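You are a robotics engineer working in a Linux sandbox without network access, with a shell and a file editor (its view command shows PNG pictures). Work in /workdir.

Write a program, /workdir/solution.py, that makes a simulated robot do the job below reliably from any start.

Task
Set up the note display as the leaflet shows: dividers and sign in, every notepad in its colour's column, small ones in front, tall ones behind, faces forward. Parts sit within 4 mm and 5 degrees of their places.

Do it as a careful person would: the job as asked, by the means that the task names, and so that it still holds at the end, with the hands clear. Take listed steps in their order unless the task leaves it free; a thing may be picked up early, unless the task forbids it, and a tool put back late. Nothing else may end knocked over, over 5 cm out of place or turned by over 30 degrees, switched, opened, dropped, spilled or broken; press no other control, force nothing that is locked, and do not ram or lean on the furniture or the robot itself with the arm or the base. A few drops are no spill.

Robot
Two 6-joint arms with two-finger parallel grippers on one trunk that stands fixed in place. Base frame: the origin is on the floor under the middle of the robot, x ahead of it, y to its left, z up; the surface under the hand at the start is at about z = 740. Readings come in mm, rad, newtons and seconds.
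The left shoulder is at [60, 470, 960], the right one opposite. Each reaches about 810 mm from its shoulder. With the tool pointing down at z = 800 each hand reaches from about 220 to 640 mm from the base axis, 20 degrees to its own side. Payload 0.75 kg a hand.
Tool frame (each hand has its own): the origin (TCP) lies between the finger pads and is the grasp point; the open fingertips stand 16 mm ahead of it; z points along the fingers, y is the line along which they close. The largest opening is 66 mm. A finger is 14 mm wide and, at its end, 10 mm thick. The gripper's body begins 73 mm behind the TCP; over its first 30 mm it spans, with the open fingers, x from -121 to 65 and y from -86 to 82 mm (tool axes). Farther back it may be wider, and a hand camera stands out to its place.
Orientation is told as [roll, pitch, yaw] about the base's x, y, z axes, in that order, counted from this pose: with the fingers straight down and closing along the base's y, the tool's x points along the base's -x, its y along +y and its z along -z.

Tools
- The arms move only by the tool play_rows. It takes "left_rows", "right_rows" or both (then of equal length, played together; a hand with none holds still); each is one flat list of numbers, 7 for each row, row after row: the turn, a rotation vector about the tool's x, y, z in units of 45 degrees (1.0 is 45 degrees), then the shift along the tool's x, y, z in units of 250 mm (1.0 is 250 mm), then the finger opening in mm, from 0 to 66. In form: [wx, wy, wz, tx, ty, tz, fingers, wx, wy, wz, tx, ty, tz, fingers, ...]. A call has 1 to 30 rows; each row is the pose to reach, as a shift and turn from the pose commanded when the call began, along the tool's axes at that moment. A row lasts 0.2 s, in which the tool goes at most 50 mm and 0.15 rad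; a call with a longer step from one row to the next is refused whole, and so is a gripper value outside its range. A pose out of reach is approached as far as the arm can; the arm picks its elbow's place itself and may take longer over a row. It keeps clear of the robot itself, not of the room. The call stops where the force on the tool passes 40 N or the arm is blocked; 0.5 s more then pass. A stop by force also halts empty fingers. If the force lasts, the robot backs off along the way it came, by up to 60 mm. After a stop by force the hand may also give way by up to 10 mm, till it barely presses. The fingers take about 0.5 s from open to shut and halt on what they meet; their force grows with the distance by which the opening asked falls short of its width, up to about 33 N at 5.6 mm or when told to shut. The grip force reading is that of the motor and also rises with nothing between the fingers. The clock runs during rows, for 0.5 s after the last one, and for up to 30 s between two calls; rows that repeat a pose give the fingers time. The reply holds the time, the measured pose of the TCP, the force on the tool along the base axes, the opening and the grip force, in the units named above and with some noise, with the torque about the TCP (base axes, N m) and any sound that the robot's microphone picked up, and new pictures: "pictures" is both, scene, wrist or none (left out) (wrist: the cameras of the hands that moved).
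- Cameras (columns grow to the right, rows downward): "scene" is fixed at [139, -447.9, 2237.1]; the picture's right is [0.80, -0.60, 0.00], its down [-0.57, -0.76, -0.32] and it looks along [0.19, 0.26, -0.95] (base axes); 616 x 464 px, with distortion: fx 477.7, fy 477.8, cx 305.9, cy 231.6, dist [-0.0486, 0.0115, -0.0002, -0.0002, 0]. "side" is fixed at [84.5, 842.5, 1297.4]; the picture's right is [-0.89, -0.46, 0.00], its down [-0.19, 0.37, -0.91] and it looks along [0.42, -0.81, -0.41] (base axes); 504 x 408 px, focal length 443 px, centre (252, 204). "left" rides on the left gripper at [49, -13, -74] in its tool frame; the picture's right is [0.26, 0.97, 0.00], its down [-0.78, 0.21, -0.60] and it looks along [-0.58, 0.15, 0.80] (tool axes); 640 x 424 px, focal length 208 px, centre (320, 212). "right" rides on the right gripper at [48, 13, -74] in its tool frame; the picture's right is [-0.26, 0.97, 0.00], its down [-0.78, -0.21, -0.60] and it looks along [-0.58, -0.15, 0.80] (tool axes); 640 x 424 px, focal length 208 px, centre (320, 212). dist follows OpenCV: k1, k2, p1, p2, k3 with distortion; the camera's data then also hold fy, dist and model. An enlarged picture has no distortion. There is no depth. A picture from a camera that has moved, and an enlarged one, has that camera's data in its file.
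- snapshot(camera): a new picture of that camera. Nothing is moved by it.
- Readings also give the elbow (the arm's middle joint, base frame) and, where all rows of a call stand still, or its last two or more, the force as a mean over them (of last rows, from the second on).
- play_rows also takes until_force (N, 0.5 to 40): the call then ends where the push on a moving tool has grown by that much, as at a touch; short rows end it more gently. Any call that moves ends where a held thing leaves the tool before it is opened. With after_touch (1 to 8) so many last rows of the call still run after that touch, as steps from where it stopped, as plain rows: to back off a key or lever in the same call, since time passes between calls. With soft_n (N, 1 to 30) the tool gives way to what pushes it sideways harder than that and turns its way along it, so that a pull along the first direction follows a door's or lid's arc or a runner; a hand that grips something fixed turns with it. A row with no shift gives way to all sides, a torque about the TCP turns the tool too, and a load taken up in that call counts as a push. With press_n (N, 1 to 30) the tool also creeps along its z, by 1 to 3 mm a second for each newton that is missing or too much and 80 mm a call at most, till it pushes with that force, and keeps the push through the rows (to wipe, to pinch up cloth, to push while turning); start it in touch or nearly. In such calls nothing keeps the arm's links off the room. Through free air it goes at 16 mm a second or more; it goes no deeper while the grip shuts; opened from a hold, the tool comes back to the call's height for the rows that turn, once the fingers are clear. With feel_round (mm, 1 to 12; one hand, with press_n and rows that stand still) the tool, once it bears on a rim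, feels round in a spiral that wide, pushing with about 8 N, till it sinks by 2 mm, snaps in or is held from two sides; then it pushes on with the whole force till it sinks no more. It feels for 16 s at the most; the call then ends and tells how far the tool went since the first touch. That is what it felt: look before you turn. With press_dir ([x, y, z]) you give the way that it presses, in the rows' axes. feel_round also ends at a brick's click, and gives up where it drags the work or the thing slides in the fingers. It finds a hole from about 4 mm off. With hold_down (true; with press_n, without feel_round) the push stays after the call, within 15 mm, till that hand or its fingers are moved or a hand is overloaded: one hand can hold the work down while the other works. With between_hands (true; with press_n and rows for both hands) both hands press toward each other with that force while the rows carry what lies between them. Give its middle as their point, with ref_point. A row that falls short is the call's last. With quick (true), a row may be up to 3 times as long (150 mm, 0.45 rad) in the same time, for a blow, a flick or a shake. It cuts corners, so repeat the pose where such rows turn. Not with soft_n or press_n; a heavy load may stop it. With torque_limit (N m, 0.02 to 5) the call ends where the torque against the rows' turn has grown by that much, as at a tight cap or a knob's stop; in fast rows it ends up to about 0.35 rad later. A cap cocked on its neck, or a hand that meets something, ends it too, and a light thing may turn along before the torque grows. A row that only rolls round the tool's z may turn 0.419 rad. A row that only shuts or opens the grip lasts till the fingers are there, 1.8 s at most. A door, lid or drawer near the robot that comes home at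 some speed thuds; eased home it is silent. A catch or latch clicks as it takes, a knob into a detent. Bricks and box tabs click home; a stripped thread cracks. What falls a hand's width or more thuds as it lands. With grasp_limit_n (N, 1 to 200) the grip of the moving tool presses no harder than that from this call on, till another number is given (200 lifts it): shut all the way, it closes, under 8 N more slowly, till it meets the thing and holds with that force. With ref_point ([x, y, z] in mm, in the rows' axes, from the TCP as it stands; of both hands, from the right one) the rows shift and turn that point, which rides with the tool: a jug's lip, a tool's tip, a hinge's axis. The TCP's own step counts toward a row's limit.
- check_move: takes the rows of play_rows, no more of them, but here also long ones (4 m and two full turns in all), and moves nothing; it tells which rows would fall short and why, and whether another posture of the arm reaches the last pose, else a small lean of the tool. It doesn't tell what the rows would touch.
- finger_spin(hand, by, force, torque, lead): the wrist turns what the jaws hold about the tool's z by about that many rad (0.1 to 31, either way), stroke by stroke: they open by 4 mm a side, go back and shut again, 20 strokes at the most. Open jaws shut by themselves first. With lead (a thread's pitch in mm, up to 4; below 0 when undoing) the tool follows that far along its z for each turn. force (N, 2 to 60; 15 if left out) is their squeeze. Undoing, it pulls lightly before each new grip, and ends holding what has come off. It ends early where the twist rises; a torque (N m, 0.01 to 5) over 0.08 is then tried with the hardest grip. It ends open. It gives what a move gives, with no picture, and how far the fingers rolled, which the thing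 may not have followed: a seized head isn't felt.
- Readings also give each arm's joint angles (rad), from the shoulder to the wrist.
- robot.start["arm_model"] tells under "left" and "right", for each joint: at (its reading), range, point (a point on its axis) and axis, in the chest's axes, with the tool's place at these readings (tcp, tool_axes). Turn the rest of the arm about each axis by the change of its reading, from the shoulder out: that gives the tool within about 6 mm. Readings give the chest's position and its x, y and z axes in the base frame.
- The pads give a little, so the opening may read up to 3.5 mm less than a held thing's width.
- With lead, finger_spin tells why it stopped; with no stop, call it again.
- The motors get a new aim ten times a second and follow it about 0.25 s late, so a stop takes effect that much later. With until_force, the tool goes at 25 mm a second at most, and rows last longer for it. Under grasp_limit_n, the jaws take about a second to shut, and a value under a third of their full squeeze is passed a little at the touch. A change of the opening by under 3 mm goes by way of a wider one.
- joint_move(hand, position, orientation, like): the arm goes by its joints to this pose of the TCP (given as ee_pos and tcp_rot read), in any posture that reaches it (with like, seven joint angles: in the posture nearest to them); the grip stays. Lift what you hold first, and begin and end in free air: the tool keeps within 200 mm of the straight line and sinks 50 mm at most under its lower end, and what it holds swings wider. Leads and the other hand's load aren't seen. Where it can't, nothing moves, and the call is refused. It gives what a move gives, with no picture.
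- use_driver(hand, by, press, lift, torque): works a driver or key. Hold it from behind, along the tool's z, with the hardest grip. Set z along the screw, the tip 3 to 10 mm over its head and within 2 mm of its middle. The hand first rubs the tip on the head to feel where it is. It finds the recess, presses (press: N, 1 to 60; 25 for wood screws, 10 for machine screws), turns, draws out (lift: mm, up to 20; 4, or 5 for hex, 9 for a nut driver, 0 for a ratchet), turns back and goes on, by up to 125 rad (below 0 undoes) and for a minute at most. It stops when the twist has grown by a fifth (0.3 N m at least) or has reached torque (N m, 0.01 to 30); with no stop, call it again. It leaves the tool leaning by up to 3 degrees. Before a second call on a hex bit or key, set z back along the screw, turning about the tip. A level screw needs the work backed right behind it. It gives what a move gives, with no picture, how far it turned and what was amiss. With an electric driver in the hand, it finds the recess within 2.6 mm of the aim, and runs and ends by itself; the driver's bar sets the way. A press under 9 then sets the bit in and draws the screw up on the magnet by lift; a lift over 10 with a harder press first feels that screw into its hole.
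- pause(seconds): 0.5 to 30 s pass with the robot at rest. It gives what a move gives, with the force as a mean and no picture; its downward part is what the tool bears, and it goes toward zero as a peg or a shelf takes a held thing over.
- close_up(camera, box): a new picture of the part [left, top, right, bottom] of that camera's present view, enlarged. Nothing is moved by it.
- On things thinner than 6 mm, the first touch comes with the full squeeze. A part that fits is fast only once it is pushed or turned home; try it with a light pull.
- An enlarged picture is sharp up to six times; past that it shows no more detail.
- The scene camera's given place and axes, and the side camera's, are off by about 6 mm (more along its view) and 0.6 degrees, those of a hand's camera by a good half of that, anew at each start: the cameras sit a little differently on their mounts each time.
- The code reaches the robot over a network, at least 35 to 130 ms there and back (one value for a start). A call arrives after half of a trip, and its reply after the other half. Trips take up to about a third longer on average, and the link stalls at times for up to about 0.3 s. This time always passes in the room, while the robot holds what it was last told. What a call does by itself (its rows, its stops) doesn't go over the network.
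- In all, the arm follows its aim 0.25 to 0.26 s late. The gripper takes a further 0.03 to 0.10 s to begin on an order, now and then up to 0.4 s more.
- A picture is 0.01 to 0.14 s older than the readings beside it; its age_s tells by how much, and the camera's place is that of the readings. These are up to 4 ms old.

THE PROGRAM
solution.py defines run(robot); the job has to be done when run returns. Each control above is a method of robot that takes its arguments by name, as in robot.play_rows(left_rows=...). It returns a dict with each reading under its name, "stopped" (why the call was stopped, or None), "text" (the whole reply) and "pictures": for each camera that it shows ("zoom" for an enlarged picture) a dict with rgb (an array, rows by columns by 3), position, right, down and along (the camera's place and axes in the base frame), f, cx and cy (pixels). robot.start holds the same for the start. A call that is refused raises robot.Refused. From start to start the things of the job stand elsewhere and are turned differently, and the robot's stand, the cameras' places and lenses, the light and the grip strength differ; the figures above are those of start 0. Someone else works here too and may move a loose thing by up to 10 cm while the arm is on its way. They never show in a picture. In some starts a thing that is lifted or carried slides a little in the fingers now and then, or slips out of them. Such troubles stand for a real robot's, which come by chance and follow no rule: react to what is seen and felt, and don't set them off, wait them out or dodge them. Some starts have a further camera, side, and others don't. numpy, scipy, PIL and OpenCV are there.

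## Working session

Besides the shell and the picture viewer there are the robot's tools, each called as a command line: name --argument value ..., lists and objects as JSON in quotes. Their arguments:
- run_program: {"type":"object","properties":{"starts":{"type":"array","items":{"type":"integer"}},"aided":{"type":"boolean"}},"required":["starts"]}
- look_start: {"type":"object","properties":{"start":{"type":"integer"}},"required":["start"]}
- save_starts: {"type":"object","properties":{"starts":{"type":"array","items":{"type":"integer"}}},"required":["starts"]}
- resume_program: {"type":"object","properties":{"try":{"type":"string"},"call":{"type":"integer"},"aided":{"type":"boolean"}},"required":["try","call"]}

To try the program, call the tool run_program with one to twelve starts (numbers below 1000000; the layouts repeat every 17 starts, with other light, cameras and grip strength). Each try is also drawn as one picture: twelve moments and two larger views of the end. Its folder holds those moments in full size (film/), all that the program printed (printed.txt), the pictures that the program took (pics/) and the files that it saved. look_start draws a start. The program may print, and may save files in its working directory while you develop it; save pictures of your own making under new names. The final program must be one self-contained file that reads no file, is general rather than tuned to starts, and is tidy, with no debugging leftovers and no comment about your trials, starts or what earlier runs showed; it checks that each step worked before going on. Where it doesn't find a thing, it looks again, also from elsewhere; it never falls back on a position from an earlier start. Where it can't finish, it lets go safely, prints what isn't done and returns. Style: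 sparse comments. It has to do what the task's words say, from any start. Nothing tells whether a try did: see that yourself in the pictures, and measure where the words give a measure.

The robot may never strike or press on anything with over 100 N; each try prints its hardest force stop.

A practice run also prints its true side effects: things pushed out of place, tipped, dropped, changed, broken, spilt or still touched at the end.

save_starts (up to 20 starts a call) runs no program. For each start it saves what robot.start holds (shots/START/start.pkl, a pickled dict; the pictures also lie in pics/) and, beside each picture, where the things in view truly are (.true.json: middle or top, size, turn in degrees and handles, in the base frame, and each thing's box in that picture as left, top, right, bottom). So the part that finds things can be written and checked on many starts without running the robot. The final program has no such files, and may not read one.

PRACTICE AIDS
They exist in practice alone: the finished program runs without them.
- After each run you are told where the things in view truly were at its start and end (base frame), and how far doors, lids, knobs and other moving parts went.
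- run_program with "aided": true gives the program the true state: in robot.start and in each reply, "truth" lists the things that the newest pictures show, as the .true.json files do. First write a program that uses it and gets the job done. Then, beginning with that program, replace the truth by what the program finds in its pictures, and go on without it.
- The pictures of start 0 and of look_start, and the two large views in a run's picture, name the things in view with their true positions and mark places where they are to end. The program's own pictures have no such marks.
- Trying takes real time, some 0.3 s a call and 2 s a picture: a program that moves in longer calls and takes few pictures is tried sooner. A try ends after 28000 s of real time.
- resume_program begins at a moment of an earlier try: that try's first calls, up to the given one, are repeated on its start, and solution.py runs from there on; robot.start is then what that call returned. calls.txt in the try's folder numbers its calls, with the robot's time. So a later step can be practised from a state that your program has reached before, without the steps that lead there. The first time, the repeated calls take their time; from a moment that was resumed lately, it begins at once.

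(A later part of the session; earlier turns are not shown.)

```bash
cd /workdir; cat src/d_kin.py src/e_arm.py
```

```text
# ---------------------------------------------------------------- the arms' joints

DOWN = np.diag([-1., 1., -1.])
JOINTS = [0, 1, 3, 4, 5, 6]
FRICTION = np.array([3, 0, 0, 3, 4, 4]) / 1000
SAG = np.array([0, 47, 23, 70, 0, 0]) / 1000
MARGINS = np.array([[.1, -.1], [.1, -.1], [.4, -.1], [.1, -.1], [.1, -.1], [.1, -.1]])
SCATTER = np.array([1.2, 2, 2, 1.5, 1.5, 1.5]) / 1000


def tool_pose(reading, hand):
    return pose(Rotation.from_euler('xyz', reading[hand + '_tcp_rot']).as_matrix() @ DOWN, reading[hand + '_ee_pos'])


def nearest_turn(M):
    u, _, v = np.linalg.svd(M)
    return u @ v


def camera_pose(picture):
    return pose(nearest_turn(np.array([picture[k] for k in ('right', 'down', 'along')]).T), picture['position'])


class Joints:
    def __init__(self, start, hand):
        model, self.side = start['arm_model'][hand], 1 if hand == 'right' else -1
        self.at, self.range, self.axis, point = (np.array(model[k], float)[JOINTS] for k in ('at', 'range', 'axis', 'point'))
        chest = pose(nearest_turn(np.array(start['chest axes']).T), start['chest position'])
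        self.point = apply(chest, point)
        self.axis = self.axis @ chest[:3, :3].T / norm(self.axis, axis=1, keepdims=True)
        self.tool = chest @ pose(nearest_turn(np.array(model['tool_axes']).T), model['tcp'])
        self.shoulder = self.point[1]
        self.wrist = apply(inv(self.tool), self.point[4])
        self.upper, self.fore = np.diff(self.chain(np.zeros(6))[2][[1, 2, 4]], axis=0)

    def chain(self, q):
        R, p, axes, points = np.eye(3), np.zeros(3), [], []
        for angle, axis, point in zip(q - self.at, self.axis, self.point):
            axes.append(R @ axis)
            points.append(R @ point + p)
            R = R @ rot(axis * angle)
            p = points[-1] - R @ point
        return pose(R, p) @ self.tool, np.array(axes), np.array(points)

    def forward(self, q):
        """The tool's pose, and its turn and shift (base axes) for each joint."""
        T, axes, points = self.chain(q)
        return T, np.c_[axes, np.cross(axes, T[:3, 3] - points)].T

    def links(self, q):
        """The frames of the upper arm and the forearm."""
        T, axes, points = self.chain(q)
        return [aimed(points[b] - points[a], axes[1], points[a]) for a, b in ((1, 2), (2, 4))]

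    def guess(self, T):
        """The posture for this pose, in closed form, with the elbow up and the forearm least twisted."""
        out, a, b = apply(T, self.wrist) - self.shoulder, norm(self.upper), norm(self.fore)
        d, crook = min(norm(out), a + b - 1), np.arctan2(self.upper[0], self.upper[2])
        heading, bend = np.arctan2(out[1], out[0]), np.arccos((d * d - a * a - b * b) / (2 * a * b))
        lean = np.arctan2(norm(out[:2]), out[2]) - np.arctan2(b * np.sin(bend), a + b * np.cos(bend))
        R = (rot(heading * UP) @ rot([0, lean + bend, 0])).T @ T[:3, :3]
        k = -1 if R[0, 2] < -.2 * abs(R[1, 2]) else 1
        return np.array([self.side * heading, lean - crook, bend + crook, self.side * np.arctan2(k * R[1, 2], k * R[0, 2]),
                         k * np.arccos(np.clip(R[2, 2], -1, 1)), self.side * np.arctan2(k * R[2, 1], -k * R[2, 0])])

    def solve(self, T, q):
        for _ in range(40):
            now, J = self.forward(q)
            miss = gap(now, T)
            if norm(miss * WEIGHTS) < .003:
                break
            J = J * WEIGHTS[:, None]
            step = np.linalg.solve(J.T @ J + 4 * np.eye(6), J.T @ (miss * WEIGHTS))
            q = q + step / max(1, np.abs(step).max() / .3)
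        return q

    def displaced(self, q, by):
        """This posture with the wrist shifted, as far as the arm reaches, and the wrist's joints left as they are."""
        T = self.forward(q)[0]
        return self.limited(np.r_[(q + self.guess(shift(*by) @ T) - self.guess(T))[:3], q[3:]])

    def limited(self, q):
        return np.clip(q, *(self.range + MARGINS).T)

    def stretch(self, T):
        return norm(apply(T, self.wrist) - self.shoulder)


WEIGHTS = np.array([200, 200, 200, 1, 1, 1.])


def gap(A, B):
    """The turn and shift from one pose to another, in base axes."""
    return np.r_[rotvec(B[:3, :3] @ A[:3, :3].T), B[:3, 3] - A[:3, 3]]


def moved(T, by):
    return pose(rot(by[:3]) @ T[:3, :3], T[:3, 3] + by[3:])



class Trouble(Exception):
    pass


class Lost(Trouble):
    pass


class Regression:
    """A Gaussian process over an arm's postures: a linear part, and one that holds only near a posture."""

    def __init__(self, length, most):
        self.length, self.most, self.seen, self.factor = length, most, [], None

    def near(self, a, b):
        d = norm((a[:, None] - b) * [1, 1, 1, .5, .5, .3], axis=2) / self.length
        return (1 + d) * np.exp(-d)

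    def add(self, q, linear, local, value, noise):
        self.seen.append((q, linear, local, value, noise))
        if len(self.seen) > self.most:
            Q = np.array([s[0] for s in self.seen])
            del self.seen[np.triu(self.near(Q, Q), 1)[:self.most // 2].sum(1).argmax()]
        qs, linear, local, values, noises = zip(*self.seen)
        self.Q, self.linear, self.local, self.n = np.array(qs), np.vstack(linear), np.vstack(local), len(value)
        K = np.kron(self.near(self.Q, self.Q), np.ones((self.n, self.n))) * (self.local @ self.local.T)
        self.factor = cho_factor(K + self.linear @ self.linear.T + block_diag(*noises))
        self.weights = cho_solve(self.factor, np.concatenate(values))

    def link(self, q, linear, local):
        return linear @ self.linear.T + np.repeat(self.near(q[None], self.Q), self.n) * (local @ self.local.T)

    def mean(self, q, linear, local):
        return self.link(q, linear, local) @ self.weights if self.seen else np.zeros(len(linear))

    def doubt(self, q, linear, local):
        K = linear @ linear.T + local @ local.T
        if self.seen:
            link = self.link(q, linear, local)
            K = K - link @ cho_solve(self.factor, link.T)
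        return K


class Arm:
    """One arm. It learns how far its true pose is from its readings, and how far each joint trails its command."""

    def __init__(self, robot, hand):
        self.robot, self.hand, self.joints = robot, hand, Joints(robot.start, hand)
        self.side = self.joints.side
        self.tool = Node(np.eye(4), None, hand_shape(self.side))
        self.fingers = [Node(np.eye(4), self.tool, finger_shape(k)) for k in (-1, 1)]
        self.links = [Node(np.eye(4), None, LINK) for _ in range(2)]
        self.bodies = [self.tool] + self.fingers + self.links
        self.camera = Node(inv(tool_pose(robot.start, hand)) @ camera_pose(robot.start['pictures'][hand]), self.tool)
        self.error = Regression(.25, 70)
        self.lags = [Regression(.2, 40) for _ in range(6)]
        self.grip, self.held, self.command, self.way, self.stopped = 66., None, None, np.ones(6), None
        self.empty_force, self.least_force, self.retreat = 0., 0., None
        self.update(robot.start)

    def update(self, reply):
        self.read, self.q = tool_pose(reply, self.hand), np.array(reply[self.hand + '_joint angles'])[JOINTS]
        self.opening, self.force = reply[self.hand + '_opening'], reply[self.hand + '_finger_force']
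        self.tool.T = moved(self.read, self.error.mean(*self.error_terms(self.q)))
        for k, finger in zip((-1, 1), self.fingers):
            finger.T = shift(y=k * self.opening / 2)
        for link, T in zip(self.links, self.joints.links(self.q)):
            link.T = T

    def error_terms(self, q):
        T, J = self.joints.forward(q)
        base = np.eye(6)
        base[3:, :3] = np.cross(T[:3, 3] - [450, 0, TABLE], np.eye(3))
        own = np.kron(np.eye(2), T[:3, :3])
        return (q, np.c_[J * .035, base * np.repeat([.008, 8], 3), own * np.repeat([.01, 2.5], 3)],
                np.c_[J * .002, np.diag(np.repeat([.007, 1.5], 3))])

    def doubt(self):
        """The spread of the tool's true pose, in its own axes."""
        own = np.kron(np.eye(2), self.tool.T[:3, :3])
        K = own.T @ self.error.doubt(*self.error_terms(self.q)) @ own
        return np.linalg.cholesky(2 * K + np.diag(np.repeat([.006, 1.], 3)) ** 2)

    def learn(self, L):
        """Takes the tool's present pose, with this spread, as seen."""
        L = np.kron(np.eye(2), self.tool.T[:3, :3]) @ L
        self.error.add(*self.error_terms(self.q), gap(self.read, self.tool.T), L @ L.T + np.diag(np.repeat([.001, .15], 3)) ** 2)

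    def lag_terms(self, q, way):
        T, J = self.joints.forward(q)
        load = (J[5] + np.cross(J[:3].T, T[:3, :3] @ self.joints.wrist * .7)[:, 2]) / 500
        usual = -way * FRICTION - SAG * load * np.where(way * load > 0, 1, [1, .07, -.2, 1, 1, 1])
        return usual, [(q, np.array([[1, w, g, w * g]]) * s, np.array([[1, w]]) * .6 * s)
                       for w, g, s in zip(way, load, [.001, .004, .003, .002, .002, .002])]

    def lag(self, q, way):
        usual, terms = self.lag_terms(q, way)
        return usual + [r.mean(*t)[0] for r, t in zip(self.lags, terms)]

    def lag_now(self):
        J = self.joints.forward(self.q)[1] * WEIGHTS[:, None]
        return np.linalg.solve(J.T @ J + 4 * np.eye(6), J.T @ (gap(self.command, self.read) * WEIGHTS))

    def posture(self, T, q=None):
        """The joint angles at which the tool truly has this pose."""
        q = self.joints.solve(T, self.q if q is None else q)
        for _ in range(2):
            q = self.joints.solve(moved(T, -self.error.mean(*self.error_terms(q))), q)
        return q

    def best_posture(self, T):
        """A posture for this pose, wherever the arm is now, or None if it is out of reach."""
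        q = self.posture(T, self.joints.guess(moved(T, -self.error.mean(*self.error_terms(self.joints.guess(T))))))
        return q if norm(gap(self.true_pose(self.joints.limited(q)), T) * WEIGHTS) < 1 else None

    def ghost(self, T, opening):
        tool = Node(T, None, self.tool.shape)
        return [tool] + [Node(shift(y=k * opening / 2), tool, f.shape) for k, f in zip((-1, 1), self.fingers)]

    def ghost_at(self, q):
        """The whole arm, with what it holds, in this posture."""
        hand = self.ghost(self.true_pose(q), self.opening if self.held else self.grip)
        held = [Node(self.held.T, hand[0], self.held.shape)] if self.held else []
        return hand + held + [Node(T, None, LINK) for T in self.joints.links(q)]

    def true_pose(self, q):
        return moved(self.joints.forward(q)[0], self.error.mean(*self.error_terms(q)))

    def jump(self, T, q=None):
        """Goes by the joints through free air, to the posture nearest to this one; afterwards the command is known."""
        angles = Rotation.from_matrix(T[:3, :3] @ DOWN).as_euler('xyz')
        like = {} if q is None else {'like': np.insert(q, 2, 0).tolist()}
        try:
            reply = self.robot.joint_move(hand=self.hand, position=T[:3, 3].tolist(), orientation=angles.tolist(), **like)
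        except self.robot.Refused as refusal:
            trace('REFUSED', refusal)  # dev
            return False
        return self.arrive(reply, T)

    def arrive(self, reply, command):
        self.update(reply)
        self.stopped, self.command = reply['stopped'], self.read if reply['stopped'] else command
        if self.stopped: trace('STOPPED', self.hand, reply['stopped'][:90])  # dev
        if self.held and self.opening < 2 and self.force < self.least_force:
            self.least_force = -np.inf
            raise Trouble(f'the {self.held} slipped in the fingers')
        return not self.stopped

    def commands(self, postures, free):
        """The poses to command so that the joints pass through these postures in spite of their friction."""
        here = self.joints.solve(self.read, self.q)
        lag, turned_at, last, out = self.lag_now(), here.copy(), here, []
        total = np.abs(np.diff([here] + list(postures), axis=0)).sum(0)
        for q in postures:
            going = free & (total > .001) & (np.abs(q - last) > 1e-5)
            way = np.where(going, np.sign(q - last), self.way)
            turned_at = np.where(way != self.way, last, turned_at)
            lag, last, self.way = np.where(going, self.lag(q, way), lag), q, way
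            T, J = self.joints.forward(q)
            out.append(moved(T, -J @ lag))
        return out, going, turned_at

    def play(self, poses, **options):
        path = []
        for T in poses:
            last = path[-1] if path else self.command
            step = untwist(inv(last) @ T)
            n = int(max(norm(step[:3]) / .14, norm(step[3:]) / 47)) + 1
            path += [blend(last, T, (i + 1) / n) for i in range(n)]
        while path:
            part, path = path[:30], path[30:]
            rows = [np.r_[untwist(inv(self.command) @ T) / np.repeat([np.pi / 4, 250], 3), self.grip] for T in part]
            reply = self.robot.play_rows(**{self.hand + '_rows': np.ravel(rows).tolist()}, **options)
            if not self.arrive(reply, part[-1]):
                return False
            if 'out of reach' in reply['text'] or norm(gap(self.command, self.read) * WEIGHTS) > 50:
                # A row that falls short ends the call, and leaves the command unknown.
                trace('SHORT', self.hand, gap(self.command, self.read) * WEIGHTS, self.q, [l[:150] for l in reply['text'].split('\n') if not re.match(r'(left|right)[_ ](ee|tcp|ft|open|fing|joint|elb)|chest|clock', l)])  # dev
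                self.command = self.read
                self.jump(self.read, self.q)
                return False
        return True

    def follow(self, postures, touching=False, free=True):
        poses, going, turned_at = self.commands(postures, free)
        if not self.play(poses):
            return False
        MOVES.append((self.hand, touching, self.q, turned_at, postures[-1], self.joints.solve(self.read, self.q), going, self.way, self.lag_now(), self.lag_terms(self.q, self.way)[0], len(postures)))  # dev
        usual, terms = self.lag_terms(self.q, self.way)
        if not touching and np.abs(self.lag_now() - usual).max() < .03:
            now = self.joints.solve(self.read, self.q)
            for j, miss in enumerate(self.lag_now() - usual):
                went, asked = ((q - turned_at)[j] * self.way[j] for q in (now, postures[-1]))
                if went > .002 or (asked > .002 and going[j]):
                    stuck = 0 if went > .002 else .002 * self.way[j]
                    self.lags[j].add(*terms[j], [miss - stuck], np.eye(1) * (1.2 * SCATTER[j]) ** 2)
        return True

    def travel(self, postures):
        """Follows postures through free air. Where the wrist is nearly straight, rows may take it the wrong way round."""
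        for straight, run in itertools.groupby(postures, lambda q: abs(q[4]) < .2):
            run = list(run)
            if not (all(self.jump(self.commands([q], True)[0][0], q) for q in run[::-3][::-1]) if straight else self.follow(run)):
                return False
        return True

    def line(self, *goals, step=20., touching=False):
        """Takes the tool along straight lines through these true poses."""
        postures, last, q = [], self.tool.T, self.q
        for T in goals:
            d = untwist(inv(last) @ T)
            n = int(max(norm(d[:3]) * 300, norm(d[3:])) / step) + 1
            for i in range(n):
                q = self.posture(blend(last, T, (i + 1) / n), q)
                postures.append(q)
            last = T
        return self.follow(postures, touching)

    def swing(self, *stops, step=30.):
        """The postures that take the joints evenly through these."""
        stops = np.array((self.q,) + stops)
        places = [self.joints.forward(q)[0] for q in stops]
        lengths = [max(norm(d[:3]) * 300, norm(d[3:]), 1) for d in map(gap, places, places[1:])]
        along = np.cumsum([0] + list(np.maximum(lengths, np.abs(np.diff(stops, axis=0)).max(1) * 300)))
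        s = np.linspace(0, 1, int(along[-1] / step) + 4)[1:]
        s = along[-1] * (.5 * s + .5 * s * s * (3 - 2 * s))
        return np.array([np.interp(s, along, angles) for angles in stops.T]).T

    def measure(self, T, point, within, degrees):
        """The way to this pose and the joints' effect on it, at a point of the tool and in units of the tolerance."""
        W = np.eye(6)
        W[3:, :3] = np.cross(self.tool.T[:3, :3] @ point, np.eye(3))
        W /= np.r_[np.broadcast_to(degrees, 3) * DEG, within][:, None]
        return W @ gap(self.tool.T, T), W @ self.joints.forward(self.q)[1]

    def nudge(self, T, point=(0, 0, 0), within=(1, 1, 1), degrees=1., touching=False):
        """A short move by those joints that help more than their friction harms."""
        miss, J = self.measure(T, point, within, degrees)
        options = []
        for used in list(itertools.product((0, 1), repeat=6))[1:]:
            dq = np.linalg.lstsq(J * used, miss, rcond=None)[0]
            scatter = used * np.where(np.sign(dq) == self.way, SCATTER, 1.6 * SCATTER)
            options.append((norm(J @ dq - miss) ** 2 + norm(J * scatter) ** 2, tuple(dq), used))
        cost, dq, used = min(options)
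        s = np.linspace(0, 1, int(norm(gap(self.tool.T, T)[3:]) / 5) + 2)[1:, None]
        return self.follow(self.joints.solve(self.read, self.q) + s * dq, touching, np.array(used, bool))

    def settle(self, T, point=(0, 0, 0), within=(1, 1, 1), degrees=1., tries=4, touching=False):
        """Corrects the pose till that point of the tool is within so many mm (base axes); gives the miss in these units."""
        for k in range(tries + 1):
            miss = np.abs(self.measure(T, point, within, degrees)[0]).max()
            if miss < 1 or k == tries:
                trace('  settled', k, self.measure(T, point, (1, 1, 1), 1)[0])  # dev
                return miss
            if not self.nudge(T, point, within, degrees, touching):
                return np.inf

    def squeeze(self, opening, **options):
        self.grip = float(min(opening, 66))
        return self.play([self.command] * 2, **options)

    def shut_on(self, thick):
        """Shuts the fingers and tells whether they met something so thick. A card shows only in the motor's force."""
        self.squeeze(0)
        self.least_force = min(.9 * self.force, 1.12 * self.empty_force)
        return abs(self.opening - thick) < 1.8 + thick / 15 and self.force > 1.03 * self.empty_force

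    def withdraw(self, step=8.):
        """Goes back the way the hand came, out of a slot or off a part."""
        if self.retreat is not None:
            if self.held is None and self.grip == 0:
                self.squeeze(self.opening + 12)
            self.line(self.retreat, step=step, touching=step < 10)
            self.retreat = None

    def view(self, points=None):
        """A picture of the hand's camera; with points, a close one of them."""
        if points is None:
            reply = self.robot.snapshot(camera=self.hand)
            self.wide = View(reply['pictures'][self.hand], self.camera)
            return self.wide
        return close_view(self.robot, self.hand, self.wide, points)
```

```bash
cd /workdir; cat src/f_world.py; cat src/t_base.py src/t_exp.py; cat src/y_dev.py
```

```text
# ---------------------------------------------------------------- the table and what stands on it

class Part(Node):
    def __init__(self, kind, rack, x):
        super().__init__(shift(x, 0, 6), rack, SHAPES[kind])
        self.kind, self.rack, self.home, self.goal = kind, rack, self.T, None
        self.middle, plate = (self.shape.lo + self.shape.hi) / 2, self.shape.solids[0].points
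        self.centre, self.half = plate.mean(0), plate[:, 0].max()
        self.missing, self.doubtful, self.tries, self.trouble = False, False, 0, 'it is not in its place'

    def near(self, T, degrees, mm):
        """Whether the part's turn and its middle are so near to those of this pose."""
        M = inv(T) @ self.world()
        return norm(rotvec(M)) < degrees * DEG and norm(apply(M, self.middle) - self.middle) < mm

    def lying(self):
        return self.parent is None and bool(abs(self.T[2, 0]) > .8)

    def slots(self):
        return self.rack.T @ self.home, self.goal.world()

    def seated(self):
        return self.goal is not None and self.parent is self.goal and not self.doubtful and self.near(self.goal.world(), 3.5, 3.6)

    def lodge(self):
        """Ties the part, as it lies, to its rack, to its place or to neither."""
        home, goal = self.slots()
        self.attach(self.rack if self.near(home, 3, 3) else self.goal if self.near(goal, 12, 20) else None)

    def __str__(self):
        return f'{self.colour} {self.kind} notepad' if self.kind in ROWS else self.kind


def corners(xs, ys, zs):
    return np.array(list(itertools.product(xs, ys, zs)), float)


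def match_colours(samples):
    """The order of the four colours that suits these four samples best, whatever the colour of the light."""
    seen = np.log(np.array(samples, float) + 5) @ CHROMA
    meant = np.log([PAINT[c] for c in COLOURS]) @ CHROMA
    seen, meant = seen - seen.mean(0), meant - meant.mean(0)
    rated = sorted((-(seen * meant[list(p)]).sum() / (norm(seen) * norm(meant) + 1e-9), p) for p in itertools.permutations(range(4)))
    return [COLOURS[i] for i in rated[0][1]], -rated[0][0]


class World:
    def __init__(self, robot):
        self.robot = robot
        self.arms = self.left, self.right = Arm(robot, 'left'), Arm(robot, 'right')
        self.display = Node(np.eye(4), None, SHAPES['display'])
        self.racks, self.parts = [], []
        pads = [(kind, x) for kind, x in zip(np.repeat(['small', 'square', 'tall'], 2), range(-100, 101, 40))]
        for name, content in (('pad rack', pads), ('pad rack', pads), ('divider rack', [('divider', x) for x in (-30, 0, 30)]),
                              ('sign rack', [('sign', 0)])):
            self.racks.append(Node(np.eye(4), None, SHAPES[name]))
            self.parts += [Part(str(kind), self.racks[-1], x) for kind, x in content]
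        self.room = [Node(np.eye(4), self.display, shape) for shape in ROOM] + [Node(np.eye(4), None, STAND)]
        self.scene, self.first_clues = Node(np.eye(4)), []

    def other(self, arm):
        return self.left if arm is self.right else self.right

    def things(self):
        return [self.display] + self.racks + [part for part in self.parts if not part.missing]

    def group(self, root):
        return [node for node in self.things() if node.under(root)]

    def bodies(self):
        return self.things() + self.left.bodies + self.right.bodies

    def park_pose(self, arm):
        return shift(130, -200 * arm.side, 1100) @ turn(z=60 * arm.side) @ pose(DOWN)

    def scene_view(self):
        picture = self.robot.snapshot(camera='scene')['pictures']['scene']
        if not self.scene.T[:3, 3].any():
            self.scene.T = camera_pose(picture)
        return View(picture, self.scene)

    def find(self, wide, root, view, xs, ys, yaws):
        """Finds a thing in a view; failing that, in new pictures of the patches around."""
        bodies = self.group(root)
        score, best = comb(view, root, bodies, xs, ys, yaws), root.T
        for dx, dy in ((0, 0), (0, 1), (0, -1), (-1, 0), (1, 0)):
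            if score > .6:
                break
            at = np.add(xs, dx * 130), np.add(ys, dy * 130)
            again = close_view(self.robot, 'scene', wide, corners(at[0] + [-110, 110], at[1] + [-110, 110], (TABLE, TABLE + 120)))
            rating = comb(again, root, bodies, *at, yaws, count=8)
            if rating > score + .03:
                score, best, view = rating, root.T, again
        root.T = best
        if score < .42:
            raise Trouble('a rack or the display was not found')
        return view

    def survey(self):
        for arm in self.arms:
            arm.jump(self.park_pose(arm))
        wide = self.scene_view()

        def patch(xs, ys):
            return close_view(self.robot, 'scene', wide, corners(xs, ys, (TABLE, TABLE + 120)))

        views = [self.find(wide, self.display, patch((320, 660), (-400, 120)), (380, 600), (-260, 20), range(-9, 10, 3))]
        x, y = self.display.T[:2, 3]
        left, right = patch((x - 210, x + 150), (y + 170, y + 500)), patch((x - 210, x + 180), (y - 530, y - 170))
        for rack, view, xs, ys, yaws in zip(self.racks, (left, right, right, left),
                                            ((-160, 60), (-160, 60), (-190, 150), (-160, 80)),
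                                            ((220, 320), (-320, -220), (-490, -320), (320, 490)),
                                            (range(-12, 13, 3), range(-12, 13, 3), range(-142, -37, 4), range(45, 136, 3))):
            views.append(self.find(wide, rack, view, np.add(xs, x), np.add(ys, y), yaws))
        self.name_colours(views[1:3])
        for root in [self.display] + self.racks:
            eye, p = self.scene.T[:3, 3], root.T[:3, 3]
            root.T = shift(*(p + (p - eye) * (TABLE - p[2]) / (p[2] - eye[2]))) @ turn(z=rotvec(root.T)[2] / DEG)
        free = [(self.scene, spread(.7, (7, 7, 12)))] + [(root, spread((0, 0, 3), (20, 20, 0))) for root in [self.display] + self.racks]
        fit = Fit(list(dict.fromkeys(views)), self.things(), free).refine((5, 4, 3), 7.)
        self.first_clues = [Clues(view, self.bodies() + self.room) for view in self.table_views()]
        trace('survey', fit.score, [round(fit.share(self.group(r)), 2) for r in [self.display] + self.racks], self.display.T[:3, 3], fit.d[:6], [p.colour for p in self.parts[:12]])  # dev

    def table_views(self):
        wide = self.scene_view()
        return [close_view(self.robot, 'scene', wide, apply(self.display.T, corners((-260, 170), (y - 210, y + 210), (0, 100))))
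                for y in (-360, 0, 380)]

    def follow_rack(self, rack):
        """Finds a rack anew if it has been moved."""
        wide, T, bodies = self.scene_view(), rack.T, self.group(rack)
        view = close_view(self.robot, 'scene', wide, T[:3, 3] + corners((-220, 220), (-220, 220), (0, 120)))
        stayed = Fit([view], bodies, [(rack, spread((0, 0, 1), (3, 3, 0)))]).refine((4, 3)).score
        yaw = rotvec(T)[2] / DEG
        if stayed > .6 or comb(view, rack, bodies, *(T[:2, 3:4] + [-115, 115]), yaw + np.arange(-45, 46, 3)) < max(.5, stayed + .12):
            rack.T = T
        else:
            rack.T = shift(*rack.T[:2, 3], TABLE) @ turn(z=rotvec(rack.T)[2] / DEG)
            Fit([view], bodies, [(rack, spread((0, 0, 2), (6, 6, 0)))]).refine((5, 3))
        trace('rack', stayed, deg(inv(T) @ rack.T))  # dev

    def review(self, views, parts):
        """Refits the parts that may have been knocked. One that isn't seen in its place is left in doubt."""
        for part in parts:
            T, bodies = part.T, self.things()
            if sum(len(Marks(view, bodies, 5., [part]).px) for view in views) < 40:
                continue
            stayed = Fit(views, bodies, [(part, spread(.6, .8))], [part]).refine((4, 3)).score
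            part.T, knocked = T, 0.
            if stayed < .62:
                knocked = Fit(views, bodies, [(part, spread((2, 7, 2), 2, (0, 0, 12)))], [part]).search().score
                if knocked > max(.6, stayed + .2):
                    part.lodge()
                else:
                    part.T, part.doubtful = T, stayed < .35
            trace('  review', part, stayed, knocked, deg(inv(T) @ part.T) if part.parent else 'astray', part.doubtful)  # dev

    def locate(self, outline, clues, point, last):
        """Puts a missing part in the pose about this point that suits the clues best, and rates it."""
        part, found = outline.part, []
        starts = [T for T in part.slots() if norm(apply(T, part.middle) - point) < 90] + outline.poses(clues, self.things(), point)
        for part.T in starts:
            fit = Fit([clue.view for clue in clues], self.things() + [part], [(part, spread(3, 3, part.middle))], [part]).search()
            found.append((fit.score + outline.cover(clues) + .2 * any(part.near(T, 3, 3) for T in part.slots()), len(found), part.T))
        rating, i, part.T = max(found)
        if part.kind == 'sign' and part.T[:3, 2] @ last[:3, 2] + part.T[:3, 1] @ last[:3, 1] < 0:
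            part.T = part.T @ shift(*part.middle) @ turn(x=180) @ shift(*-part.middle)
        trace('  locate', part, [round(f[0], 2) for f in found], deg(part.T), [overlay('locate', c.view, self.things() + [part], [part]) for c in clues])  # dev
        return rating

    def assign(self, columns):
        """Gives each part its place and lists them in the leaflet's order."""
        order = []
        dividers = sorted((p for p in self.parts if p.kind == 'divider'), key=lambda p: -p.world()[1, 3])
        for part, y in zip(dividers, (PITCH, 0, -PITCH)):
            part.goal = Node(shift(-.6, y, 10.2) @ turn(z=-90), self.display)
            order.append(part)
        for kind, (x, z) in ROWS.items():
            for k, colour in enumerate(columns):
                part = next(p for p in self.parts if (p.kind, p.colour) == (kind, colour))
                part.goal = Node(shift(x, (1.5 - k) * PITCH - .3 * np.sign(1.5 - k) * (k in (0, 3)), z), self.display)
                order.append(part)
        self.parts[-1].goal = Node(shift(77.3, 0, 154.8), self.display)
        return order + self.parts[-1:]

    def name_colours(self, views):
        for kind in ROWS:
            pads, samples = [p for p in self.parts if p.kind == kind], []
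            for pad in pads:
                view, top = views[self.racks.index(pad.rack)], BLOCKS[kind]
                spots = np.vstack([corners((-3, -1), range(-32, 33, 4), [top]), corners([-4.7], range(-32, 33, 8), range(25, int(top), 5))])
                px = view.pixel(apply(pad.world(), spots))
                depth, body, solid, normal = cast(self.scene.T[:3, 3], view.rays(px), self.group(pad.rack))
                rgb = view.colours(px[(body == self.group(pad.rack).index(pad)) & (solid == 0)] if (solid == 0).sum() > 9 else px)
                samples.append(np.median(rgb[np.argsort(-rgb.max(1))[:max(8, len(rgb) // 2)]], 0))
            colours, rating = match_colours(samples)
            trace('colours', kind, colours, rating)  # dev
            for pad, colour in zip(pads, colours):
                pad.colour = colour

    def calibrate(self, arm):
        """Finds from the fingers in its pictures how the hand's camera sits on its mount."""
        doubt = spread(.6, 4.)
        for opening in (66, 24):
            if arm.grip != opening:
                arm.squeeze(opening)
            view = arm.view()
            fit = Fit([view], arm.bodies, [(arm.camera, doubt)]).search()
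            fit.views = [view, arm.view(apply(arm.tool.T, corners((-15, 15), (-opening / 2 - 18, opening / 2 + 18), (-20, 22))))]
            doubt = fit.refine((3, 3)).spread_of(arm.camera) * 1.5
            trace('mount', arm.hand, fit.score, deg(arm.camera.T), overlay('mount', fit.views[1], arm.bodies))  # dev
        for opening in (0, 8, 0, 8, 0):
            arm.squeeze(opening)
            arm.empty_force += arm.force / 3 * (opening == 0)
            trace('empty', arm.force, arm.opening)  # dev

    def align(self, arm, fixed, close):
        """Takes a hand's pictures and fits its pose to the things that stand still, if need be within a wider spread."""
        views, T, doubt, found = [arm.view()], arm.tool.T, arm.doubt(), []
        for L in (doubt, widened(doubt, spread(1.5, 5)), widened(doubt, spread(3, 10))):
            arm.tool.T = T
            fit = Fit(views[:1], self.bodies(), [(arm.tool, L)], fixed)
            fit.search() if found or norm(L[:3]) > 2 * DEG else fit.refine((7, 4), 7.)
            if close is not None:
                fit.views = views = views[:1] + (views[1:] or [arm.view(close())])
                fit.refine((5, 3), 7.)
            found.append((fit.score - .04 * len(found), len(found), fit))
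            if fit.score > .66:
                break
        if len(found) > 1: trace('  wider', arm.hand, [round(f[2].score, 2) for f in found])  # dev
        arm.tool.T = T
        return max(found)[2]

    def look(self, arms, part=None, doubt=None, close=None, starts=()):
        """Fits the hands' true poses, the racks and, within its spread of doubt about these starts, one part to new pictures."""
        before, state = [arm.tool.T for arm in arms], state_of(self)  # dev
        fixed = [node for node in self.things() if node is not part and not any(node is arm.held for arm in self.arms)]
        hands, bodies = [self.align(arm, fixed, close) for arm in arms], self.bodies()
        views, loose = [view for fit in hands for view in fit.views], [(part, doubt)] if part else []
        frames = [fit.free[0] for fit in hands] + [(rack, spread((0, 0, .3), (.8, .8, 0))) for rack in self.racks]
        d = np.concatenate([fit.d for fit in hands] + [np.zeros(3 * len(self.racks))])
        scenery = Fit(views, bodies, frames, fixed)
        scenery.set(d)
        if part:
            own = best_fit(views, bodies, part, doubt, list(starts) or [part.T])
            d, part.T = np.r_[d, own.d], own.rest[0]
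        scenery.set(scenery.d * 0)
        fit = Fit(views, bodies, frames + loose, self.things())
        fit.set(d)
        fit.refine((3,))
        fit.good = all(fit.share(fixed, arm.camera) > .48 for arm in arms)
        for arm, T in zip(arms, before):  # dev
            trace('  look', arm.hand, fit.share(fixed, arm.camera), deg(inv(T) @ arm.tool.T), [(round(fit.share([n], arm.camera), 2), deg(inv(fit.rest[-1]) @ n.T).round(1).tolist(), truth_error(n)) for n, L in loose], overlay(arm.hand, hands[arms.index(arm)].views[-1], self.bodies(), self.things()))  # dev
        remember(self, views, state, fit.free)  # dev
        if fit.good:
            for arm in arms:
                arm.learn(fit.spread_of(arm.tool))
        else:
            fit.set(fit.d * 0)
        return fit

    def still_view(self, arm, points):
        """A close view of these points whose camera has been fitted to it, as a list that is empty if that failed."""
        fit = self.look([arm], close=lambda: points)
        return [fit.views[1].freeze(self.arms)] if fit.good else []

    def read_labels(self, arm):
        """The colours of the columns, from the labels on the display's front."""
        D = self.display.T
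        view = arm.view(apply(D, corners([-76], (-180, 180), (0, 32))))
        samples = []
        for k in range(4):
            px = view.pixel(apply(D, corners([-76.3], np.arange(-34, 35, 2) + (1.5 - k) * PITCH, range(8, 27, 2))))
            rgb = view.colours(px)
            samples.append(np.median(rgb[np.argsort(-rgb.max(1))[:len(rgb) * 2 // 3]], 0))
        trace('labels', *match_colours(samples), overlay('labels', view, self.bodies(), self.things()))  # dev
        return match_colours(samples)


def begin(robot):
    robot = Spy(robot)
    job = Job(robot); world = job.world
    world.survey()
    for arm in world.arms:
        world.calibrate(arm)
    for arm in world.arms:
        job.view_display(arm, (-76, -40 * arm.side, 17))
        job.rest(arm)
    return job, world, world.assign(COLOURS)


def fell(job, part, xy, lean, yaws=range(-180, 180, 15), height=2):
    """Takes a part from its rack and lets it fall over at this place (display frame). lean > 0: face up."""
    world = job.world
    grasps = [g for arm in world.arms for g in usual_grasps(arm, part)]
    options = []
    for g in sorted(grasps, key=lambda g: g.cost):
        c = job.planner.picking(g, part)
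        if c > 4: continue
        for yaw in yaws:
            W = turn(z=yaw) @ turn(y=lean)
            mid = apply(turn(z=yaw) @ turn(y=90 * np.sign(lean)), part.middle)
            W = shift(*(world.display.T[:2, 3] + xy - mid[:2]), TABLE + 5 + height) @ W
            if g.arm.joints.stretch(W @ g.T) < 585:
                k = c + job.planner.cost(g, part, W, 50, 50)
                if k < 6: options.append((k + job.planner.strain(g, W, 50) + list(yaws).index(yaw) * .01, len(options), g, W))
        if options and min(options)[0] < 1.5: break
    c, i, g, W = min(options)
    job.pick(part, g); arm = g.arm
    job.travel(arm, raised(W @ inv(part.T), 50)); arm.line(W @ inv(part.T), step=10)
    part.attach(None); arm.held = None
    arm.squeeze(50); arm.line(arm.tool.T @ shift(z=-35), raised(arm.tool.T @ shift(z=-35), 40))
    trace('FELLED', part, c, deg(W))
    job.seek(part, part.T)


def run(robot):
    job, world, order = begin(robot)
    try:
        for part, xy, lean in ((world.parts[2], (-150, 20), -45), (order[0], (-150, -60), 45)):
            fell(job, part, xy, lean)
            job.do(part)
            print(part, part.seated(), part.tries)
    except Trouble as t:
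        print('TROUBLE', t)
    dump()


import time, pickle, os, re
np.set_printoptions(suppress=True, linewidth=200)
T00 = time.process_time()
LOGF = open('trace.txt', 'w') if os.path.basename(os.getcwd()) != 'workdir' else None
def trace(*a):
    a = [str(x).replace("np.float64", "") if isinstance(x, list) else x for x in a]
    print(file=LOGF, flush=True, *[np.round(x, 1).tolist() if isinstance(x, np.ndarray) else round(float(x), 2) if isinstance(x, (float, np.floating)) else x for x in a])
def deg(T):
    return untwist(T) * np.repeat([1 / DEG, 1], 3)
SHOT = [0]
def overlay(tag, view, bodies, only=None, sc=1.5):
    im = (255 * (np.clip(view.image[:, :, ::-1], 0, 255) / 255) ** .7).astype(np.uint8); im = cv2.resize(im, None, fx=sc, fy=sc, interpolation=cv2.INTER_CUBIC)
    m = Marks(view, bodies, 5, only)
    if len(m.px):
        o, w = m.edges(3); ok = ((np.abs(o) < 1.2) & (w > .1)).any(1)
        for p, k in zip(m.px, ok): cv2.circle(im, tuple(int(v) for v in np.round(((p + .5) * sc - .5) * 16)), 14, (0, 255, 0) if k else (0, 0, 255), -1, cv2.LINE_AA, 4)
    SHOT[0] += 1; os.makedirs('ov', exist_ok=True); cv2.putText(im, '%d %s' % (SHOT[0], tag), (5, 18), 0, .6, (0, 255, 255), 1, cv2.LINE_AA)
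    cv2.imwrite('ov/%03d.jpg' % SHOT[0], im)
    return SHOT[0]
MOVES = []
TRUTH = {}
class Spy:
    def __init__(self, robot): self._r = robot; TRUTH['n'] = 0
    def __getattr__(self, name):
        f = getattr(self._r, name)
        if name in ('start', 'Refused'): return f
        def call(**k):
            r = f(**k); TRUTH['n'] += 1
            if name in ('snapshot', 'close_up'): TRUTH['pics'] = TRUTH.get('pics', 0) + 1
            if r.get('truth'):
                t = r['truth']; t = t['things'] if isinstance(t, dict) else t
                if name == 'snapshot' and k.get('camera') == 'scene' or 'pictures' in r and r['pictures']: TRUTH.setdefault('log', []).append(t)
            return r
        return call
def truth_error(node):
    if 'log' not in TRUTH or not hasattr(node, 'kind'): return ''
    c = apply(node.world(), [{'tall': .1, 'square': 0, 'small': 0}.get(node.kind, 0), 0, {'tall': 66.2, 'square': 50.3, 'small': 37.7, 'divider': 59, 'sign': 42.3}[node.kind]])
    D = node.goal.parent.T
    c = c - D[:3, 3] + [round((D[0, 3] - 25) / 50) * 50 + 25, round((D[1, 3] + 90) / 50) * 50 - 90, 740]
    for t in TRUTH['log'][:-5:-1]:
        d = [c - x['centre'] for x in t if node.kind in x['name']]
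        if d and min(map(norm, d)) < 25: return 'T' + str(min(d, key=norm).round(1).tolist())
    return 'T?'
def dump():
    pickle.dump(MOVES, open('moves.pkl', 'wb')); pickle.dump(STATES, open('states.pkl', 'wb'))
STATES = []
def all_nodes(w):
    return [w.scene, w.display] + w.racks + w.parts + [p.goal for p in w.parts] + [n for a in w.arms for n in a.bodies + [a.camera]]
def state_of(w):
    N = all_nodes(w)
    return [None if n is None else (n.T.copy(), None if n.parent is None else N.index(n.parent), n.colour) for n in N]
def remember(w, views, before, free=()):
    N = all_nodes(w)
    STATES.append(dict(shot=SHOT[0], call=TRUTH.get('n'), views=[(v.n, N.index(v.camera)) for v in views], before=before, after=state_of(w),
                       free=[(N.index(n), L) for n, L in free], truth=TRUTH.get('log', [])[-len(views):], held=[a.held and N.index(a.held) for a in w.arms]))
def describe(g):
    z = g.T[:3, 2]
    return '|%s tilt %d lean %d roll %d th %.1f at %s' % (g.arm.hand[0], round(np.arctan2(z[1], -z[2]) / DEG), round(np.arcsin(z[0]) / DEG), np.sign(g.T[0, 1]), g.thick, apply(g.T, (0, 0, 16)).round().astype(int).tolist())
```

```bash
cd /workdir; cat src/b_model.py; cat ev.sh tr.sh tf.sh; cat sim3.py; ls runs; nproc
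```

```text
# ---------------------------------------------------------------- the things
# A part's frame: origin in the middle of its lower edge, x through it (its face looks along -x), z up.

TABLE = 740.
PITCH = 88.1
ROWS = {'tall': (29.8, 50.), 'square': (-10.2, 30.), 'small': (-50.2, 10.)}
# The top of the paper, and x and z of the header card's lower and upper edge.
BLOCKS = {'tall': 101.6, 'square': 76.7, 'small': 51.7}
HEADERS = {'tall': ((5.1, 103.8), (5.1, 132.1)), 'square': ((1, 79), (2.6, 100.2)), 'small': ((1, 54.1), (2.6, 75.3))}
# The heights above its place at which a part's lower edge meets the first and the last rim on its way down.
MOUTHS = {'tall': (70, 19), 'square': (70, 19), 'small': (60, 19.3), 'divider': (83.4, 21.5), 'sign': (17.3, 17.3)}
COLOURS = ('yellow', 'blue', 'green', 'pink')


def display_shape():
    inner, outer = 173.2, 179.4
    solids = [box((-76, -69.7), (-outer, outer), (0, 31.7), 'case'), box((68, 74.3), (-outer, outer), (0, 172.1), 'case'),
              box((-69.7, 68), (-inner, inner), (0, 10.2), 'floor'), box((79.9, 85), (-106.8, 106.8), (144.2, 172.1), 'case'),
              box((-76.3, -76), (-inner, inner), (5, 28.7), 'label', False)]
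    wall = ((-69.7, 0), (-69.7, 39.5), (20.4, 91.4), (68, 107), (68, 0))
    for k in (-1, 1):
        solids.append(Solid([(x, k * y, z) for x, z in wall for y in (inner, outer)], 'case'))
        solids.append(box((74.3, 79.9), (k * 101, k * 106.8), (144.2, 172.1), 'case'))
    for c in range(4):
        y = (inner - c * PITCH, inner - c * PITCH - 82.1)
        for x, h in (((-69.7, -56.8), 29.3), ((-43.7, -16.8), 49.1), ((-3.7, 23.2), 69), ((36.3, 68), 93.6)):
            solids.append(box(x, y, (10.2, h), 'case'))
        solids += [box((-16.8, -3.7), y, (10.2, 29.8), 'floor'), box((23.2, 36.3), y, (10.2, 49.9), 'floor')]
    return Shape(solids)


def pad_shape(kind):
    return Shape([box((-4.55, 4.55), (-38, 38), (1, BLOCKS[kind]), 'paper'),
                  Solid([(x + d, y, z) for x, z in HEADERS[kind] for d in (-.2, .2) for y in (-39.7, 39.7)], 'white'),
                  box((4.55, 4.6), (-38, 38), (.2 * BLOCKS[kind], BLOCKS[kind]), 'white', False)])


def finger_shape(k):
    blade = [(x, k * y, 16) for x in (-5, 5) for y in (-.1, 1.7)] + [(x, k * y, -36) for x in (-23, 16) for y in (5, 27)]
    root = [(x, k * y, z) for z, xs, ys in ((-34, (-25, 20), (3.5, 26)), (-45, (-31, 27), (4, 29)), (-74, (-31, 28), (6, 29)))
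            for x in xs for y in ys]
    return Shape([Solid(blade, 'finger'), Solid(root, 'mask', False)])


SHAPES = {kind: pad_shape(kind) for kind in ROWS}
SHAPES.update({
    'display': display_shape(),
    'divider': Shape([Solid([(x, y, z) for x in (-2.4, 2.4) for y, z in
                             ((-68.2, 0), (-68.2, 45.1), (11.1, 104.1), (67.6, 116.7), (67.6, 0))], 'white')]),
    'sign': Shape([box((-2, 2), (-99.6, 99.6), (0, 84.2), 'white'), box((-2.1, -2), (-99.6, 99.6), (0, 84.2), 'print', False)]),
    'pad rack': Shape([box((-117.9, 122.2), (-47.9, 47.9), (0, 23.3), 'rack')]
                      + [box((x - 7, x + 7), (-41.6, 41.6), (22.3, 23.35), 'hole') for x in range(-100, 101, 40)]),
    'divider rack': Shape([box((-42.9, 42.9), (-76, 79), (0, 21), 'rack')]),
    'sign rack': Shape([box((-24.9, 24.9), (-109.9, 109.9), (0, 19.3), 'rack')]),
})

STAND = Shape([box((-200, 190), (-600, 600), (700, 835), 'mask')], 40.)
LINK = Shape([box((-38, 38), (-38, 38), (-20, 320), 'mask', False)], 8.)

# The table top, the wall and the leaflet, in the display's frame.
ROOM = [Shape([solid], 40.) for solid in (
    box((-225, 450), (-540, 900), (-30, 0), 'wood'), box((-600, 450), (-600, -545), (0, 700), 'mask'),
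    Solid([(x, y, z) for x, z in ((130, 0), (280, 330), (320, 0)) for y in (170, 740)], 'mask'))]


def hand_shape(side):
    """The gripper's body in the tool frame: rail, motor, wrist, the large block with its bracket and the camera."""
    return Shape([box(x, y, z, 'mask', False) for x, y, z in (
        ((-22, 17), (-77, 77), (-99, -74)), ((-39, 28), (-40, 40), (-130, -92)), ((-35, 35), (-32, 32), (-225, -130)),
        ((-122, -69), (-27, 27), (-135, -85)), ((-69, -39), (-22, 22), (-125, -92)),
        ((37, 63), (side * 13 - 10, side * 13 + 10), (-87, -61)))])
#!/bin/bash
# usage: ev.sh run  -> events of each try
for d in runs/$1_start*; do echo "== $d $(grep -c BLOCKED $d/trace.txt) blocked ($(grep BLOCKED $d/trace.txt | awk '{print $2 $3}' | sort | uniq -c | awk '{printf "%s:%s ",$2,$1}')) $(grep clock $d/trace.txt | tail -1) min review $(awk '/^CHECK/{c=1} c' $d/trace.txt | grep review | grep -oE ' 0\.[0-9]+ [0-9.]+ [[a]' | sort | head -1)"; grep -E '^(TROUBLE|FOUND|MISSED|STOPPED|rack)' $d/trace.txt | sed 's/ notepad//; s/-0\.0\b/0/g; s/\.0\b//g; s/, / /g; s/[()]//g' | cut -c1-130 | head -${2:-12}; done
#!/bin/bash
# usage: tr.sh run start [tail lines]
tail -n ${3:-30} runs/$1_start$2/trace.txt | sed 's/ flip False//g; s/ notepad//; s/-0\.0\b/0/g; s/\b0\.0\b/0/g; s/\.0\b//g; s/\b0\./\./g; s/, / /g; s/[()]//g; s/'"'"'//g' | cut -c1-${4:-170}
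#!/bin/bash
# usage: tf.sh run start pattern [max lines] [width]  -> matching trace lines
grep -E "$3" runs/$1_start$2/trace.txt | sed 's/ notepad//; s/-0\.0\b/0/g; s/\b0\.0\b/0/g; s/\.0\b//g; s/\b0\./\./g; s/, / /g; s/[()]//g; s/'"'"'//g' | cut -c1-${5:-130} | head -${4:-40}
"""offline: plans for parts lying flat at random free places"""
import sys; argv=sys.argv; sys.argv=argv[:1]; __name__='x'
exec(open('/workdir/sim.py').read())
rng=np.random.default_rng(int(argv[1]))
for n in range(int(argv[2])):
    st=rng.integers(17); w=make(st); P=Planner(w); order=w.assign(COLOURS); k=rng.integers(15); part=order[k]
    for p in order[:k]: p.parent,p.T=p.goal,np.eye(4)
    c=part.world()[:2,3]; part.parent=None
    while True:
        up=rng.choice([-90,90]); xy=c+rng.normal(size=2)*70
        part.T=shift(*xy,TABLE+part.half)@turn(z=rng.uniform(0,360))@turn(y=up)@shift(*-part.centre)
        if xy[0]>w.display.T[0,3]-200 and clearance([part],[o for o in P.obstacles(part) if o is not w.room[0]])>0.5: break
    if part.kind=='tall' and up==90: continue
    print('--',st,part.kind,'face up' if up==90 else 'face down',(xy-w.display.T[:2,3]).round()); t=time.time()
    gs,spots=P.plan(part)
    if gs is None:
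        t1=time.time(); press,way=P.sliding(part)
        if press: part.T=way[-1]; P.plan(part)
    print('   t',round(time.time()-t,1))
002_start3
003_start3
004_start14
004_start3
004_start4
005_start6
006_start14
006_start3
006_start4
007_start0
007_start1
007_start10
007_start11
007_start2
007_start3
007_start4
007_start5
007_start6
007_start7
007_start8
007_start9
008_start12
008_start13
008_start14
008_start15
008_start16
008_start17
008_start18
008_start19
009_start0
010_start4
011_start0
011_start5
012_start0
012_start2
012_start5
013_start0
014_start5
015_start5
016_start5
017_start1
017_start3
018_start0
018_start1
018_start2
018_start3
018_start5
018_start7
019_start2
019_start3
019_start4
019_start6
020_start1
020_start4
020_start5
020_start6
020_start7
020_start8
021_start4
021_start6
022_start26
022_start27
022_start28
022_start29
022_start30
022_start31
022_start32
022_start33
023_start0
024_start0
025_start0
2
```

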